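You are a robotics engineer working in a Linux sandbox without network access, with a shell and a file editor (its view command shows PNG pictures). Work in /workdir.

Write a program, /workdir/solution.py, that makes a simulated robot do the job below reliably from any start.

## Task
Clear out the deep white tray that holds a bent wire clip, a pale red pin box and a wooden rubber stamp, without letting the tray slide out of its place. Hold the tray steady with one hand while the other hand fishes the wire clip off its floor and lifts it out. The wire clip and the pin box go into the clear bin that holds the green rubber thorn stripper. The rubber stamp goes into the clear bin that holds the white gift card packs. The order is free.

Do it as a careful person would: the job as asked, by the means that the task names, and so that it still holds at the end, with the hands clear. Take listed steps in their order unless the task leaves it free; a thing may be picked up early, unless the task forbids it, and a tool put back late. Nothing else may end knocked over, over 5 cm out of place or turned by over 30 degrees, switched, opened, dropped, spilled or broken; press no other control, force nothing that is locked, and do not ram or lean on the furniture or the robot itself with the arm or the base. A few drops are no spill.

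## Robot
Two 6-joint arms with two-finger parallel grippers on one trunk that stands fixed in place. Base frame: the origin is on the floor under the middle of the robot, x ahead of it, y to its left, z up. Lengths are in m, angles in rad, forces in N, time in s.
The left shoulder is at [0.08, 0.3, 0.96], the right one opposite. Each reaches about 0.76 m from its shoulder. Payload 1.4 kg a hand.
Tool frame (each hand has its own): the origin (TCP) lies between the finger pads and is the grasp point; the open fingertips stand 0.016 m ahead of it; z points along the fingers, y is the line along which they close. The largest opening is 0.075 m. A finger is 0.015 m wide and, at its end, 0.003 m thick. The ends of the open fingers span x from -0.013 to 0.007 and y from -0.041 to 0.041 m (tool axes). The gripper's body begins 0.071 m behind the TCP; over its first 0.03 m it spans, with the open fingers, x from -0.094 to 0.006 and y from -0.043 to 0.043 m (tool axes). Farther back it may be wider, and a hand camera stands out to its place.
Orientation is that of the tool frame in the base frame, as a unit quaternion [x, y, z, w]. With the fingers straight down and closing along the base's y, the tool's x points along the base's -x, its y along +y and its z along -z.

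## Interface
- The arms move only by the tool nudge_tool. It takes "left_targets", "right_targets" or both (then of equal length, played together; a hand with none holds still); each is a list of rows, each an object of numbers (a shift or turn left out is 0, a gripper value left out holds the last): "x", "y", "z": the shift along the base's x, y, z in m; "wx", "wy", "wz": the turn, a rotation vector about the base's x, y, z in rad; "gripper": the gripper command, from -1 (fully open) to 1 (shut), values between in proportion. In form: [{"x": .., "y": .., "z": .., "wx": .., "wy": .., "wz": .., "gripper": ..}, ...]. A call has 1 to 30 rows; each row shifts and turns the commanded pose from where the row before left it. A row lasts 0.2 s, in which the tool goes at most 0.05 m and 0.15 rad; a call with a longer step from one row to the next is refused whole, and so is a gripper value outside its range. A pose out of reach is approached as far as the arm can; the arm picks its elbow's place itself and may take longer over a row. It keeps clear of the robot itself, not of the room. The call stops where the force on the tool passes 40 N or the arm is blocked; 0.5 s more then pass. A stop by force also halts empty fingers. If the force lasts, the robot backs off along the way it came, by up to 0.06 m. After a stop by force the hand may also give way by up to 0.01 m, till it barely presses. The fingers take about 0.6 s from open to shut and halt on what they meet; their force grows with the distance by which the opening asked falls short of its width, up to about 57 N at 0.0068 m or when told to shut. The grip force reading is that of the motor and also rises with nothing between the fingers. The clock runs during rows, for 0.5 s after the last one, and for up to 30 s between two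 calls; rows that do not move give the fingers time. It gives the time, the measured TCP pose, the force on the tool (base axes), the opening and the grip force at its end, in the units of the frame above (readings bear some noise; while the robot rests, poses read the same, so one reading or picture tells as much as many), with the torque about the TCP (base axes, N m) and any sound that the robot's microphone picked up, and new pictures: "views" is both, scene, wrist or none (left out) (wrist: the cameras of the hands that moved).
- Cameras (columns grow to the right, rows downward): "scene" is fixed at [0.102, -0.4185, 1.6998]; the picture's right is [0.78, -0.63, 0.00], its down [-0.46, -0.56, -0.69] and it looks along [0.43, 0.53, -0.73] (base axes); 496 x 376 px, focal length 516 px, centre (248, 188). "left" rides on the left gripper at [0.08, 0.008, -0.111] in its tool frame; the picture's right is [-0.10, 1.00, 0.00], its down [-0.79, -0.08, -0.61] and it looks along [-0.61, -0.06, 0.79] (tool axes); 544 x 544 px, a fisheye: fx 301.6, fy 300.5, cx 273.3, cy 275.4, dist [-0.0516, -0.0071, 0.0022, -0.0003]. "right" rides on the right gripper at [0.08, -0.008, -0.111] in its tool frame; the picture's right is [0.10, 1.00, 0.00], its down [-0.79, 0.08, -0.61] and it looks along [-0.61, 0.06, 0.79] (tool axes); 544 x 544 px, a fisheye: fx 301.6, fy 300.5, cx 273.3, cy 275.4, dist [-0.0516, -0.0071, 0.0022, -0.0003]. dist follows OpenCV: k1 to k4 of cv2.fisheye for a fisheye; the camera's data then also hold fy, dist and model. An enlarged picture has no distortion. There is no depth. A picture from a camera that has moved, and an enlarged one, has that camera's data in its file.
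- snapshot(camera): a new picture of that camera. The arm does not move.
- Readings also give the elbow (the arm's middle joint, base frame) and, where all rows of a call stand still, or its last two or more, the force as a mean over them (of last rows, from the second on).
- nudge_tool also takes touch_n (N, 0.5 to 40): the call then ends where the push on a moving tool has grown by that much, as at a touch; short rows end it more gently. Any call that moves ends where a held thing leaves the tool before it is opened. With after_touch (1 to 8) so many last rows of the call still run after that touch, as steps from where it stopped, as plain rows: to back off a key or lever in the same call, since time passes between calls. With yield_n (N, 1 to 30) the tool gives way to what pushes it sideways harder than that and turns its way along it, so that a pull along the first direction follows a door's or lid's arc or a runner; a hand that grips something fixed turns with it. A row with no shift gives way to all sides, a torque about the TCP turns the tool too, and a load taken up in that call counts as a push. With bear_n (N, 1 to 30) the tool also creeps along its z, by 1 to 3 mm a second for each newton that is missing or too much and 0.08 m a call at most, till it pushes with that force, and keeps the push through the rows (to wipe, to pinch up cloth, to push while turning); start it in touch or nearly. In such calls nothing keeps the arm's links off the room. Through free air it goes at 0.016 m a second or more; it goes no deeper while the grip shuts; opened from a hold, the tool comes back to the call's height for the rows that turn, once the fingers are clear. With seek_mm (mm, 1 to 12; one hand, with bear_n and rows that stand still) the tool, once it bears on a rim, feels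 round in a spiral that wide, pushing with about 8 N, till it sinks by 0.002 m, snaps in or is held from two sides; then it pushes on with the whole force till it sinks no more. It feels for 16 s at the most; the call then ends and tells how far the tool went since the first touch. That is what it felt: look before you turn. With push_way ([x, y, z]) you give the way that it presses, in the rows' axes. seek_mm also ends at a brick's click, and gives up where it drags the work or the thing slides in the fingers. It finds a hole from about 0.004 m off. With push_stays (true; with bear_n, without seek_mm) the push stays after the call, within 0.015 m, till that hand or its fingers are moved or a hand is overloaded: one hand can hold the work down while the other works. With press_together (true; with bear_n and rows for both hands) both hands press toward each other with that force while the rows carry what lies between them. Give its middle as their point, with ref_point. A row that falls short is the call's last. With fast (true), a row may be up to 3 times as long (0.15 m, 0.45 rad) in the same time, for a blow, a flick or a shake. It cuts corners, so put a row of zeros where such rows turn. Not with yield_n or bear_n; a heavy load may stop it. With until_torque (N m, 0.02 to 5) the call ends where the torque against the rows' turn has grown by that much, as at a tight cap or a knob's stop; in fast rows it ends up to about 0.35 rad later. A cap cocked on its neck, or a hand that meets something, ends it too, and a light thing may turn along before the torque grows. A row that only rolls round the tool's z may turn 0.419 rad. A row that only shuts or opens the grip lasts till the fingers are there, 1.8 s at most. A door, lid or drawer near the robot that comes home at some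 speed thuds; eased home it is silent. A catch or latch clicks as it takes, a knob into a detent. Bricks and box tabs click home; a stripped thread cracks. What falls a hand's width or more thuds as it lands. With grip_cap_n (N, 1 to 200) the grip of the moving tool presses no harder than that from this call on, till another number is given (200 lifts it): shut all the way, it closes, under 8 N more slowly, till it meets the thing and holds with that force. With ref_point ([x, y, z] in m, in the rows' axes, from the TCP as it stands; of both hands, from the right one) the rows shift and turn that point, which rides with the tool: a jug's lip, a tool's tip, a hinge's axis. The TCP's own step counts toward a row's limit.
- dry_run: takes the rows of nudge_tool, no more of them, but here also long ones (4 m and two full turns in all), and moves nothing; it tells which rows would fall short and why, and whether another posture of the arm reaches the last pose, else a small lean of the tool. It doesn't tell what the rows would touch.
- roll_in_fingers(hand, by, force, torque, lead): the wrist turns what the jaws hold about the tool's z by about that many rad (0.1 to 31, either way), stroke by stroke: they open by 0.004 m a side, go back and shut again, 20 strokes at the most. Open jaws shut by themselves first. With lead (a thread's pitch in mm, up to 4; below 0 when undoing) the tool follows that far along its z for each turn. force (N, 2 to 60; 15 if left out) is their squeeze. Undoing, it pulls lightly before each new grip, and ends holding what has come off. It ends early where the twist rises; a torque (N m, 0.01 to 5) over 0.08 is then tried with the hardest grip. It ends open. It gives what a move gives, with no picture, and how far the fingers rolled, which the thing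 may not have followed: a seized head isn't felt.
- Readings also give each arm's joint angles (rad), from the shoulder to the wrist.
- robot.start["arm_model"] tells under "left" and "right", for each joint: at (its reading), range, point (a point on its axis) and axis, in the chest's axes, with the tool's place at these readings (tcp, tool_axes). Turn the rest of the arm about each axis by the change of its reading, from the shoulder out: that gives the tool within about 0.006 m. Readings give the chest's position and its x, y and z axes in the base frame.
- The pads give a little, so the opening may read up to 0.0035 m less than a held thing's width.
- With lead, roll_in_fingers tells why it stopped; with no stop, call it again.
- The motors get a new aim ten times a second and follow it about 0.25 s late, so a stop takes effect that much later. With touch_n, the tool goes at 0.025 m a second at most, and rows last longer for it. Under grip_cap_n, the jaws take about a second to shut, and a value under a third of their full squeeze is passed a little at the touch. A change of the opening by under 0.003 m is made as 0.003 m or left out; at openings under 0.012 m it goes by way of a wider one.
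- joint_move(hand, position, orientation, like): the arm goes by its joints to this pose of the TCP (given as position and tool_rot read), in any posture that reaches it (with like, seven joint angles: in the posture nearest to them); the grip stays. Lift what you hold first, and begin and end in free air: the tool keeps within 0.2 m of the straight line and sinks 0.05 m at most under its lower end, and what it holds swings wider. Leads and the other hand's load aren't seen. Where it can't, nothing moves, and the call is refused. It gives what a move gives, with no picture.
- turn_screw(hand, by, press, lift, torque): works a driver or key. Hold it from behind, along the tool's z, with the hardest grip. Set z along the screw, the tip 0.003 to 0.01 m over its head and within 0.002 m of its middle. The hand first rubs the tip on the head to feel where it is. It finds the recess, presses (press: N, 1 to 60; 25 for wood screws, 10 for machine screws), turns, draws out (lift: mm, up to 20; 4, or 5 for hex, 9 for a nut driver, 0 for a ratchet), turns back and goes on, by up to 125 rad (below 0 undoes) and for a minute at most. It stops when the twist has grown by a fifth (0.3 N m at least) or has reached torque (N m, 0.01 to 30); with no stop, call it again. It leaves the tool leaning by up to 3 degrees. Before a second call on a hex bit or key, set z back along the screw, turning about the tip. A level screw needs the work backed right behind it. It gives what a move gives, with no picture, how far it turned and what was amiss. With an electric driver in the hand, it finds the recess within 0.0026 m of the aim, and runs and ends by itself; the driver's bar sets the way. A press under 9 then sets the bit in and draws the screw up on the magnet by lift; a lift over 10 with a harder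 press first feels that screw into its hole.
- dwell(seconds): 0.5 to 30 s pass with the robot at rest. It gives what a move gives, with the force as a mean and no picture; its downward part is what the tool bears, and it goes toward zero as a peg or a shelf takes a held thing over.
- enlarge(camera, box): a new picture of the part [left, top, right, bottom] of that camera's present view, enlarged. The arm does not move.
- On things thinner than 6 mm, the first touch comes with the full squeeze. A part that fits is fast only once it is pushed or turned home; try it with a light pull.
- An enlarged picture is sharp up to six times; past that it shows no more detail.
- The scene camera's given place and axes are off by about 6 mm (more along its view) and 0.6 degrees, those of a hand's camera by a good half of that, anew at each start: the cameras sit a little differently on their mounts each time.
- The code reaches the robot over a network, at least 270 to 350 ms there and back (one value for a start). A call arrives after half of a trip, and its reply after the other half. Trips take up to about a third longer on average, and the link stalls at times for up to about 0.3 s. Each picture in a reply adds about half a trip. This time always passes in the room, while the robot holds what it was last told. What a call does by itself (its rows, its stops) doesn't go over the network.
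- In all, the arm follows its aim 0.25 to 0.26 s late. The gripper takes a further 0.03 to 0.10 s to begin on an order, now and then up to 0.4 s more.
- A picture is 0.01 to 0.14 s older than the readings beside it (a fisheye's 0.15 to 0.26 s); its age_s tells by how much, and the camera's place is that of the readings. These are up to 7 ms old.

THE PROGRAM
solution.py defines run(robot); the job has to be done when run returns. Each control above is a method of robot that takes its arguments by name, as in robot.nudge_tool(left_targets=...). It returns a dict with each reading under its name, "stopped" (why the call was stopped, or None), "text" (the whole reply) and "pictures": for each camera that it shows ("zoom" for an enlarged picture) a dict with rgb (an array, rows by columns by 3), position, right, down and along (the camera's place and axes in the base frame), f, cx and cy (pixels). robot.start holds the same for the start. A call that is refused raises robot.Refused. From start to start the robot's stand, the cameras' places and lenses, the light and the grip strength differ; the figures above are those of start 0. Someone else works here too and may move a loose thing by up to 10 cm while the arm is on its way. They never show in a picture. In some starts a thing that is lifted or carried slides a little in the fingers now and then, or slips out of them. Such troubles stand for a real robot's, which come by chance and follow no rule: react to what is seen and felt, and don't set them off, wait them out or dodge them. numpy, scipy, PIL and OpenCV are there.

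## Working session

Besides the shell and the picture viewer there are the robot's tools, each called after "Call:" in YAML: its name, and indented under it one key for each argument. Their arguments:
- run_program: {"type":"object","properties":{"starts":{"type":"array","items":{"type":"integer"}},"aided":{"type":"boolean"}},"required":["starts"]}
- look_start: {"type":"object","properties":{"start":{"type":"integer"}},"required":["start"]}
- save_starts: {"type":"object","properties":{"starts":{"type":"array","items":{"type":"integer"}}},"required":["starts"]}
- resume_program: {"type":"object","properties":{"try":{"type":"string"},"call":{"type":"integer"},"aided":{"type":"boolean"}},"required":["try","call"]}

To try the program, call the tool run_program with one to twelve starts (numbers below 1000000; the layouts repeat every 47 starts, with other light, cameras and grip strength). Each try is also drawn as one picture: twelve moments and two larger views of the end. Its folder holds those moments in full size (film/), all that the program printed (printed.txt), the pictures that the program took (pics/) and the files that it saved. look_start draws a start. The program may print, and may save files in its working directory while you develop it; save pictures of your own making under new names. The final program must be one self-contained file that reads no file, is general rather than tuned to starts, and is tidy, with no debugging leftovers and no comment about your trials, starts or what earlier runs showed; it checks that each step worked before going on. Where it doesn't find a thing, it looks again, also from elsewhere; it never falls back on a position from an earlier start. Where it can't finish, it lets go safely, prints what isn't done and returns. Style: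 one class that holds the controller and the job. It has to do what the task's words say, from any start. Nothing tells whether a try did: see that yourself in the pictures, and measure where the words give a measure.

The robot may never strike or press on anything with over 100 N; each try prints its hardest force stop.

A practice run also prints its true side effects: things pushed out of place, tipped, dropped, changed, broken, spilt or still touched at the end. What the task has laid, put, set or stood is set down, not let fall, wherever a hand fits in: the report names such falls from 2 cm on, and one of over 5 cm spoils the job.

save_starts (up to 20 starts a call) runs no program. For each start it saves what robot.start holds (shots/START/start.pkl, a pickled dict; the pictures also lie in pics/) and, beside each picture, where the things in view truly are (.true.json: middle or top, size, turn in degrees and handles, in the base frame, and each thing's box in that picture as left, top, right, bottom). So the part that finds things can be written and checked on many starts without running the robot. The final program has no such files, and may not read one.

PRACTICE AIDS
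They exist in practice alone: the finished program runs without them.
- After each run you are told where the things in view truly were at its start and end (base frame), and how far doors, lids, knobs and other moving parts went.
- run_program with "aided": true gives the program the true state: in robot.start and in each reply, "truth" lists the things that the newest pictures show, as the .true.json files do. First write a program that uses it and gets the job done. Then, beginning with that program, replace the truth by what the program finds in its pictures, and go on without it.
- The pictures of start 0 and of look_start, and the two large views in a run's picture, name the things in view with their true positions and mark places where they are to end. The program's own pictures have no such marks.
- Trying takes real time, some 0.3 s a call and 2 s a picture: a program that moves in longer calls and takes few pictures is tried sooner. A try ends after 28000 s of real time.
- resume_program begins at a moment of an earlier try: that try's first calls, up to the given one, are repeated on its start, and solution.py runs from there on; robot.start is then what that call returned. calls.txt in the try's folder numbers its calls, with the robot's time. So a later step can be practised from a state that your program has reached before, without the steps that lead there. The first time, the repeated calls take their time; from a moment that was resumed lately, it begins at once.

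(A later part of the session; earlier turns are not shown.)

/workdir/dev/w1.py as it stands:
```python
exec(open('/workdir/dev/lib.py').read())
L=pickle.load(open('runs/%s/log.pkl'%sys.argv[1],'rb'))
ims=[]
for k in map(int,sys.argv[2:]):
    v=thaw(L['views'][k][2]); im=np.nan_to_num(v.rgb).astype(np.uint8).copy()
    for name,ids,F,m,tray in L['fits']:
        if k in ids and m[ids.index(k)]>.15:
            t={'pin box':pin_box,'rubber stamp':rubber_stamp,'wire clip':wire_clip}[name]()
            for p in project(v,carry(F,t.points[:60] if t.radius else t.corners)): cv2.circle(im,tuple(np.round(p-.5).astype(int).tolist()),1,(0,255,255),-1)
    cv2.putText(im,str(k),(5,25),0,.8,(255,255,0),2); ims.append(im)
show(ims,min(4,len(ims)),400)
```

Call:
run_program:
  starts: [0,1]
  aided: true

```text
start 0: the program ran to its end; ended at 571 s after 237 calls; force stops 0; side effects: none; picture: runs/014_start0/film.png
truly, at the start (base frame, m): rubber stamp middle [0.54, -0.005, 0.943], turned 0.0 degrees; card bin middle [0.56, -0.135, 0.934], turned 90.0 degrees; ribbon tray middle [0.54, 0.07, 0.936], turned 90.0 degrees; bent wire clip middle [0.547, 0.125, 0.913], turned 90.0 degrees; tool bin middle [0.56, 0.285, 0.934], turned 90.0 degrees; pin box middle [0.54, 0.055, 0.924], turned 0.0 degrees; gold ring middle [0.529, -0.179, 0.912], turned -150.0 degrees; lace roll middle [0.488, 0.325, 0.921], turned 89.0 degrees; gold ring middle [0.528, -0.165, 0.915], turned -90.0 degrees; gold ring middle [0.527, -0.156, 0.909], turned 150.0 degrees; gold ring middle [0.529, -0.156, 0.912], turned -130.0 degrees; ring tub middle [0.54, -0.167, 0.926], turned 90.0 degrees; gold ring middle [0.552, -0.17, 0.915], turned -110.0 degrees; key bunch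 middle [0.603, -0.251, 0.908], turned 0.0 degrees; gold ring middle [0.551, -0.156, 0.912], turned -170.0 degrees; gift card pack middle [0.54, -0.128, 0.942], turned 90.0 degrees
truly, at the end (base frame, m): rubber stamp middle [0.489, -0.149, 0.946], turned 25.0 degrees; card bin middle [0.547, -0.13, 0.934], turned 93.0 degrees; ribbon tray middle [0.538, 0.069, 0.936], turned 90.0 degrees; bent wire clip middle [0.551, 0.257, 0.917], turned 8.0 degrees; tool bin middle [0.56, 0.285, 0.934], turned 90.0 degrees; pin box middle [0.526, 0.277, 0.932], turned 41.0 degrees; lace roll middle [0.488, 0.325, 0.921], turned 89.0 degrees; thorn stripper middle [0.55, 0.286, 0.906], turned 89.0 degrees; gold ring middle [0.516, -0.165, 0.915], turned -87.0 degrees; ring tub middle [0.528, -0.166, 0.926], turned 93.0 degrees; gold ring middle [0.516, -0.155, 0.912], turned -127.0 degrees; gold ring middle [0.515, -0.156, 0.909], turned 153.0 degrees; gold ring middle [0.54, -0.177, 0.912], turned 172.0 degrees; gold ring middle [0.54, -0.168, 0.915], turned -108.0 degrees; gold ring middle [0.539, -0.155, 0.912], turned -168.0 degrees; gift card pack middle [0.537, -0.122, 0.939], turned 93.0 degrees
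Setback: the right arm stopped: stopped in row 4 (right hand): the held thing left the tool; the commanded pose is now the measured one.
Setback: the rubber stamp slipped out of the fingers.
Done: the rubber stamp into the bin with the gift cards.
Done: the wire clip into the bin with the thorn stripper.
Done: the pin box into the bin with the thorn stripper.

start 1: the program ran to its end; ended at 416 s after 185 calls; force stops 0; side effects: none; picture: runs/014_start1/film.png
truly, at the start (base frame, m): rubber stamp middle [0.54, -0.105, 0.943], turned 0.0 degrees; card bin middle [0.56, -0.235, 0.934], turned 90.0 degrees; ribbon tray middle [0.54, -0.03, 0.936], turned 90.0 degrees; bent wire clip middle [0.547, 0.025, 0.913], turned 90.0 degrees; tool bin middle [0.56, 0.185, 0.934], turned 90.0 degrees; pin box middle [0.54, -0.045, 0.924], turned 0.0 degrees; lace roll middle [0.488, 0.225, 0.921], turned 89.0 degrees; gold ring middle [0.527, -0.256, 0.909], turned 150.0 degrees; gold ring middle [0.528, -0.265, 0.915], turned -90.0 degrees; gold ring middle [0.529, -0.256, 0.912], turned -130.0 degrees; ring tub middle [0.54, -0.267, 0.926], turned 90.0 degrees; gift card pack middle [0.54, -0.228, 0.942], turned 90.0 degrees; gift card pack middle [0.54, -0.211, 0.947], turned 90.0 degrees; thorn stripper middle [0.549, 0.186, 0.906], turned 89.0 degrees; stub wire bundle middle [0.584, 0.243, 0.909], turned 90.0 degrees; key bunch middle [0.603, -0.351, 0.908], turned 0.0 degrees
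truly, at the end (base frame, m): rubber stamp middle [0.614, -0.244, 0.943], turned -94.0 degrees; card bin middle [0.56, -0.235, 0.934], turned 90.0 degrees; ribbon tray middle [0.538, -0.03, 0.936], turned 90.0 degrees; bent wire clip middle [0.552, 0.204, 0.918], turned 11.0 degrees; tool bin middle [0.56, 0.185, 0.934], turned 90.0 degrees; pin box middle [0.539, 0.164, 0.928], turned -15.0 degrees; lace roll middle [0.488, 0.225, 0.921], turned 89.0 degrees; gold ring middle [0.528, -0.266, 0.915], turned -90.0 degrees; gift card pack middle [0.54, -0.228, 0.942], turned 90.0 degrees; gold ring middle [0.529, -0.279, 0.912], turned -150.0 degrees; gold ring middle [0.527, -0.279, 0.909], turned 130.0 degrees; gift card pack middle [0.54, -0.211, 0.947], turned 90.0 degrees; gold ring middle [0.529, -0.256, 0.912], turned -130.0 degrees; gold ring middle [0.527, -0.257, 0.909], turned 150.0 degrees; ring tub middle [0.54, -0.267, 0.926], turned 90.0 degrees; gold ring middle [0.552, -0.27, 0.915], turned -110.0 degrees
Done: the rubber stamp into the bin with the gift cards.
Done: the wire clip into the bin with the thorn stripper.
Done: the pin box into the bin with the thorn stripper.
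```

```bash
cd /workdir; sed -n '/^pick right/,/^fill/p' runs/014_start0/log.txt | head -60 | cut -c1-230; grep -n "^fill\|^transfer" runs/014_start0/log.txt
```

```text
pick right rubber stamp  t62 call 25
  grip 53 -> 52.0 0.0 moved [ 0.6 -0.5 -0.6]
  settle [  -2  -75 1012] calls 1 True lack [ 0.2 -4.2  1.6] lead [-0.8 -2.6  2. ] [0.3, 1.6, 0.7]
  settle [ -2 -75 989] calls 3 True lack [-0.1  0.2  1.2] lead [-1.2 -0.5  3.5] [9.4, 8.8, 2.6]
  settle [ -2 -75 977] calls 1 True lack [ 1.1 -0.2  3.1] lead [-0.1 -0.7  6.7] [8.7, 8.2, 2.7]
  settle [ -2 -75 967] calls 1 True lack [ 0.4 -0.8 -0.9] lead [ 0.3 -1.5  5.8] [-1.9, -2.1, -1.5]
  grip 0 -> 26.4 21.7 moved [ 0.8 -0.  -1.7]
   TRUTH stamp [540.  -3. 944.] -> [538. -12. 943.] 0.0 0
   TEXT ['stopped in row 4 (right hand): the held thing left the tool; the commanded pose is now the measured one']
SETBACK in pick the right arm stopped: stopped in row 4 (right hand): the held thing left the tool; the commanded pose is now the measured one
SETBACK in transfer the right arm stopped: stopped in row 4 (right hand): the held thing left the tool; the commanded pose is now the measured one
SETBACK in fill the right arm stopped: stopped in row 4 (right hand): the held thing left the tool; the commanded pose is now the measured one
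fill bin with the thorn stripper wire clip t83 call 34
pick right rubber stamp  t146 call 61
  grip 52 -> 51.5 0.1 moved [ 0.5 -0.7 -0.1]
  settle [   3  -70 1005] calls 1 True lack [ 1.  -2.4  9.9] lead [ 0.9 -0.8  6.5] [6.3, 3.6, 1.5]
  settle [  3 -70 972] calls 5 True lack [ 0.4 -0.2 -5.8] lead [1.5 0.6 1.3] [-1.9, -0.7, -1.0]
  settle [  3 -70 960] calls 1 True lack [ 0.4 -0.3 -0.1] lead [1.9 0.3 1.2] [3.3, 1.5, 1.3]
  settle [  3 -70 950] calls 6 True lack [0.1 1.  1.6] lead [2.5 0.5 5.5] [-3.7, -1.5, -1.6]
   TRUTH stamp [538. -12. 943.] -> [535. -12. 943.] 0.0 0
  grip 0 -> 24.3 21.5 moved [ 1.2 -0.8  3.4]
   TRUTH stamp [535. -12. 943.] -> [ 535.  -10. 1038.] -1.0 10
  look 27 right call 78 sc 67 [-1.   2.6 -1.7] [-0.   0.1  0.3]
   fit rubber stamp [27, 28] n 3000 [   4  -62 1032] yaw 52 lean 15 gap 92 m [76  0] 0.7s err [ 8. 18. -3.] y-1 t10
  slid [  4.5   1.2 -14.6] [-1.4 25.6  0.8] w 0.0243
set_down right bin with the gift cards t180 call 79
   place 20 [ 52   1 934] h71 t56 perch 0 sink 0 lean 5 cl 11 4
   TRUTH stamp [ 535.   -9. 1037.] -> [ 536.  -10. 1048.] -1.0 11
   TRUTH stamp [ 536.  -10. 1048.] -> [ 607. -155. 1060.] 10.0 30
  tray sc 118 [534.6  66.5] -0.0
  look 30 right call 83 sc 63 [ 0.7 -1.7  2.7] [ 0.1 -0.2 -0.2]
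   fit rubber stamp [30, 31] n 3000 [  71 -210 1059] yaw 62 lean 3 gap 126 m [72 -1] 0.7s err [ 5. 19.  4.] y10 t30
  slid [ 2.  -0.  -2.2] [7.6 8.2 4.6] w 0.0243
   place 0 [-65 -26 956] h-29 t12 perch 0 sink 0 lean 7 cl 2 3
   TRUTH stamp [ 607. -155. 1060.] -> [ 495. -144. 1077.] -95.0 34
   TRUTH stamp [ 495. -144. 1077.] -> [ 490. -157. 1075.] -124.0 31
   TRUTH stamp [ 490. -157. 1075.] -> [ 486. -155. 1020.] -128.0 29
   TRUTH stamp [ 486. -155. 1020.] -> [ 486. -154. 1016.] -128.0 29
  settle [ -45 -242 1010] calls 3 True lack [ 1.5 -0.3 -4. ] lead [  5.6   2.  -15.5] [1.2, -0.4, 4.9]
   TRUTH stamp [ 487. -153. 1015.] -> [ 492. -151. 1010.] -133.0 45
  settle [ -45 -242  992] calls 1 False lack [ -4.2   0.4 -11.8] lead [  1.4   2.4 -23.8] [-3.6, -1.8, 4.7]
   TRUTH stamp [ 492. -151. 1010.] -> [ 492. -150. 1076.] -128.0 45
  look 32 right call 92 sc 24 [-0.1  0.9  0.6] [ 0.  -0.1  0.2]
   fit rubber stamp [32, 33] n 3000 [ -46 -219 1070] yaw -76 lean 19 gap 115 m [57 -9] 0.7s err [  1.   1. -15.] y-128 t45
  slid [ 10.4  -0.9 -12. ] [-7.7  4.2 -2.2] w 0.0241
   place -23 [ 17 -36 953] h16 t29 perch 0 sink 0 lean 23 cl 1 6
   TRUTH stamp [ 492. -150. 1076.] -> [ 571. -170. 1070.] -40.0 9
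   TRUTH stamp [ 571. -170. 1070.] -> [ 578. -171. 1010.] -41.0 19
  settle [  56 -237 1004] calls 2 False lack [ -4.9  -0.2 -10.4] lead [ -3.6  -0.  -22.4] [4.7, 0.9, 6.6]
   TRUTH stamp [ 579. -171. 1009.] -> [ 574. -172. 1057.] -40.0 15
  look 34 right call 98 sc 57 [0.2 1.6 1.4] [ 0.1 -0.3  0.1]
   fit rubber stamp [34, 35] n 3000 [  39 -241 1056] yaw 11 lean 30 gap 109 m [52  0] 0.7s err [ 1. -0. -4.] y-40 t14
  slid [-2.2 -0.3 -4.8] [-3.2 -1.3  0.1] w 0.024
   place -19 [-68 -10 956] h94 t8 perch 0 sink 0 lean 3 cl 1 -3
   TRUTH stamp [ 575. -172. 1059.] -> [ 490. -153. 1065.] 39.0 43
   TRUTH stamp [ 490. -153. 1065.] -> [ 492. -151. 1015.] 39.0 47
   TRUTH stamp [ 492. -151. 1015.] -> [ 495. -157. 1002.] 36.0 53
   TRUTH stamp [ 495. -157. 1002.] -> [ 494. -154. 1002.] 36.0 53
   TRUTH stamp [ 494. -154. 1002.] -> [ 492. -151. 1002.] 36.0 53
  settle [ -54 -195  994] calls 4 True lack [ 0.3 -0.2  1. ] lead [ -3.   12.9 -10.7] [-4.9, -4.7, 1.0]
1:fill bin with the gift cards rubber stamp t0 call 0
20:transfer right left rubber stamp bin with the gift cards t44 call 19
45:fill bin with the thorn stripper wire clip t83 call 34
54:fill bin with the gift cards rubber stamp t89 call 39
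70:transfer right left rubber stamp bin with the gift cards t119 call 52
163:fill bin with the thorn stripper wire clip t289 call 127
179:transfer left right wire clip bin with the thorn stripper t340 call 139
254:transfer left right pin box bin with the thorn stripper t466 call 194
```

View /workdir/runs/014_start0/film.png

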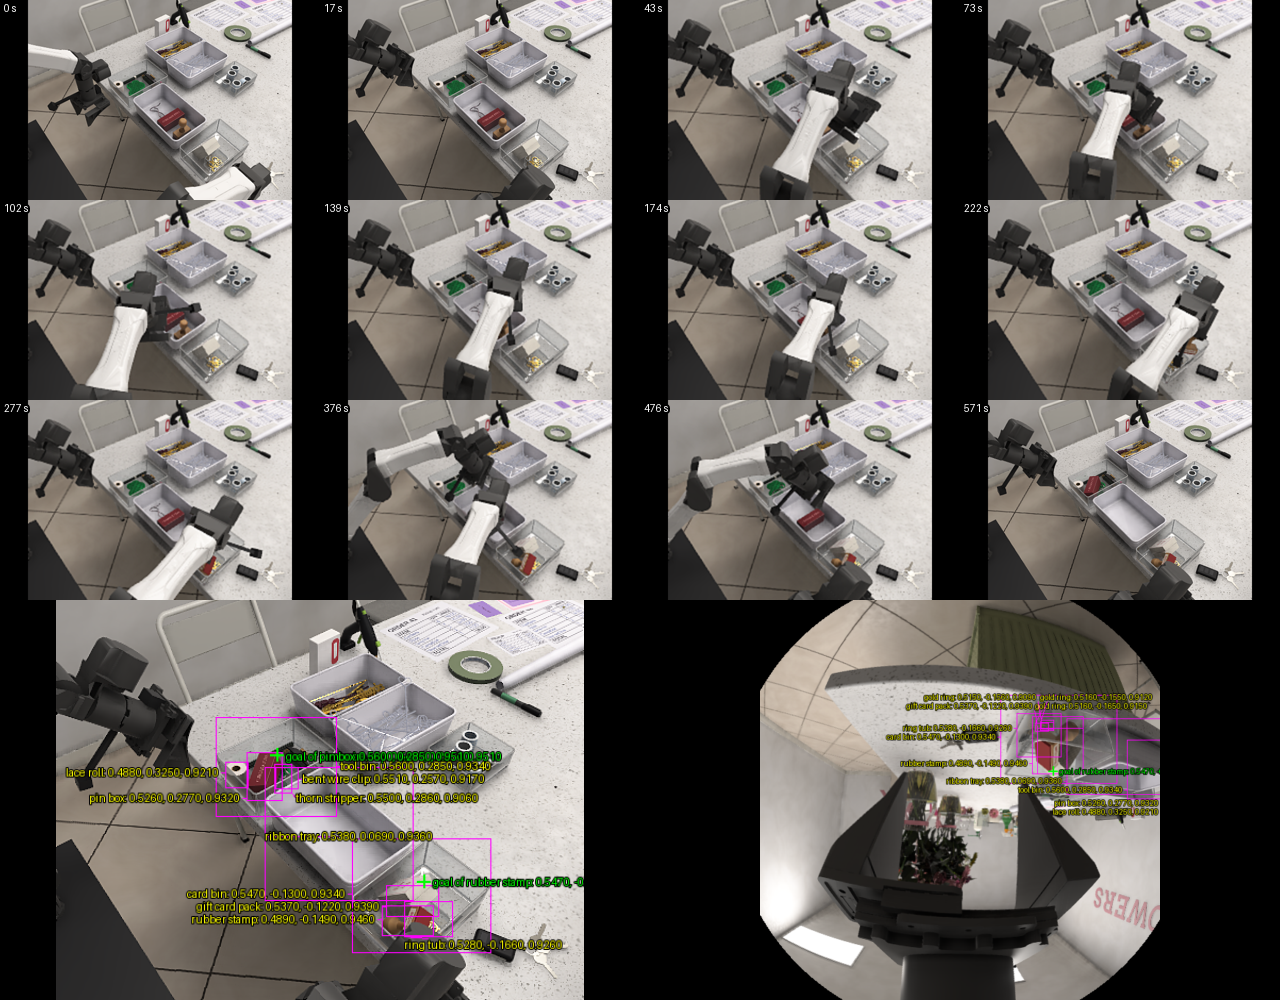

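```bash
cd /workdir; sed -n '10,36p;63,88p' runs/014_start0/log.txt | cut -c1-230; python3 dev/w1.py 014_start0 3 7 8 9 10 19 23 24 25 26 27 28
```

```text
inspect right bin with the gift cards t10 call 10
  look 3 right call 13 sc 99 [-5.8 -7.7 -5.7] [-0.9  1.2 -0.3]
  look 4 right call 15 sc 84 [-0.1 -0.9  2.8] [ 0.3 -0.3  0.1]
  look 5 right call 17 sc 105 [-0.7  1.  -2. ] [0.1 0.4 0.1]
  look 6 right call 19 sc 24 [ 0.2  0.1 -1. ] [-0.1  0.1 -0. ]
   outline e gift cards [2, 4, 5, 6] 0.52 [ 553. -140.] 0.0
find right rubber stamp bin with the gift cards t44 call 19
   fit rubber stamp [0, 3] n 38808 [  1 -74 930] yaw -176 lean 0 gap 0 m [87 94] 1.3s err [1. 1. 0.] y0 t0
   fit wire clip [0, 3] n 16632 [ -1  61 911] yaw -1 lean 0 gap -0 m [79 55] 0.7s err [-1.  1.  2.] y90 t3
   fit pin box [0, 3] n 33264 [  0 -16 924] yaw 180 lean 0 gap 0 m [92 95] 1.1s err [-0. -1.  0.] y0 t0
transfer right left rubber stamp bin with the gift cards t44 call 19
   grips 26 [  0 -74 964] h-6 t44 o55 w27 c11 | 26 [ -1 -74 964] h-5 t44 o55 w27 c11 | 26 [ -1 -76 969] h46 t38 o54 w27 c11 |
   place 29 [ 49 -16 931] h58 t46 perch 0 sink 0 lean 2 cl 10 9
   place 25 [ 50 -17 931] h-18 t40 perch 0 sink 0 lean 1 cl 6 16
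approach right rubber stamp bin with the gift cards  t44 call 19
  look 7 right call 21 sc 79 [-0.7  1.2 -1.3] [0.  0.  0.1]
   fit rubber stamp [7, 8] n 27730 [  0 -75 930] yaw -179 lean 0 gap 0 m [83 82] 1.0s err [ 0. -0.  0.] y0 t0
   fit rubber stamp [7, 8, 0, 3] n 1 [  1 -74 930] yaw -177 lean 0 gap 0 m [81 82 87 93] 0.7s err [1. 1. 0.] y0 t0
  settle [   0  -74 1012] calls 1 True lack [ 1.4 -1.5 -0.4] lead [-0.1  1.4  0.1] [-0.2, -1.7, -0.2]
  look 9 right call 24 sc 82 [ 0.8 -0.4 -0.5] [ 0.  -0.  -0.1]
   fit rubber stamp [9, 10] n 27730 [  2 -75 930] yaw -179 lean 0 gap 0 m [77 75] 1.0s err [ 2. -0.  0.] y0 t0
   fit rubber stamp [9, 10, 7, 8, 0, 3] n 1 [  1 -75 930] yaw -179 lean 0 gap 0 m [75 75 81 82 86 92] 1.1s err [1. 0. 0.] y0 t0
   grips 26 [ -2 -75 967] h-1 t42 o53 w27 c11 |
pick right rubber stamp  t62 call 25
  grip 53 -> 52.0 0.0 moved [ 0.6 -0.5 -0.6]
  settle [  -2  -75 1012] calls 1 True lack [ 0.2 -4.2  1.6] lead [-0.8 -2.6  2. ] [0.3, 1.6, 0.7]
  settle [ -2 -75 989] calls 3 True lack [-0.1  0.2  1.2] lead [-1.2 -0.5  3.5] [9.4, 8.8, 2.6]
  look 19 right call 50 sc 106 [-0.1 -0.7 -1.1] [-0.1  0.2  0.1]
  look 20 right call 52 sc 24 [-0.4  1.  -0. ] [-0.   0.   0.1]
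   outline e gift cards [16, 18, 19, 20] 0.51 [ 554. -139.] 0.0
find right rubber stamp bin with the gift cards t119 call 52
   fit rubber stamp [14, 17] n 38818 [ -2 -80 930] yaw -174 lean 0 gap 0 m [81 90] 1.2s err [0. 1. 0.] y0 t0
   fit wire clip [14, 17] n 16642 [ -1  62 911] yaw -1 lean 0 gap -0 m [78 58] 0.6s err [-1.  1.  2.] y90 t3
   fit pin box [14, 17] n 33274 [  1 -15 924] yaw -0 lean 0 gap 0 m [97 99] 1.1s err [ 1. -1.  0.] y0 t0
transfer right left rubber stamp bin with the gift cards t119 call 52
   grips 25 [  0 -78 966] h60 t40 o53 w27 c11 | 25 [ -1 -79 970] h53 t40 o55 w27 c11 | 25 [ -3 -84 974] h64 t43 o65 w27 c11 |
   place 27 [ 51 -13 930] h-19 t41 perch 0 sink 0 lean 1 cl 10 9
   place 27 [ 49 -18 931] h50 t44 perch 0 sink 0 lean 2 cl 7 11
approach right rubber stamp bin with the gift cards  t119 call 52
  look 21 right call 54 sc 85 [-0.6 -1.  -1.6] [-0.4  0.2 -0.1]
   fit rubber stamp [21, 22] n 27730 [ 17 -45 931] yaw 47 lean 0 gap 0 m [79  0] 1.1s err [21. 40. -7.] y0 t0
   fit rubber stamp [21, 22, 14, 17] n 1 [ -2 -81 930] yaw -179 lean 0 gap 0 m [47  0 81 90] 0.7s err [-0. -0.  0.] y0 t0
   grips 9 [  2 -65 947] h52 t38 o56 w31 c1 | 8 [  3 -63 942] h48 t37 o56 w31 c1 | 6 [  4 -61 942] h48 t38 o56 w31 c-0 |
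   place 9 [ 49  -2 931] h66 t39 perch 0 sink 0 lean 1 cl 5 2
  look 23 right call 57 sc 86 [-0.3 -0.2 -0.6] [-0.1  0.1  0.1]
   fit rubber stamp [23, 24] n 33274 [  0 -78 930] yaw -169 lean 0 gap 0 m [92  0] 1.1s err [2. 3. 0.] y0 t0
   fit rubber stamp [23, 24, 21, 22] n 1 [ 16 -50 931] yaw 51 lean 0 gap 0 m [83  0 73  0] 0.7s err [19. 35. -7.] y0 t0
  settle [  2 -65 998] calls 1 True lack [ 0.8 -0.5 -6.9] lead [ 0.4  0.9 -3.5] [4.3, 2.7, 2.7]
  look 25 right call 60 sc 81 [ 0.4 -0.2  0.1] [-0.  -0.  -0.1]
   fit rubber stamp [25, 26] n 31762 [ -2 -79 930] yaw -155 lean 0 gap 0 m [83  0] 1.1s err [-0.  2.  0.] y0 t0
   fit rubber stamp [25, 26, 23, 24, 21, 22] n 1 [ 16 -50 931] yaw 52 lean 0 gap 0 m [79  0 83  0 71  0] 1.1s err [19. 35. -7.] y0 t0
   grips 16 [  3 -70 950] h56 t36 o52 w31 c5 |
pick right rubber stamp  t146 call 61
```

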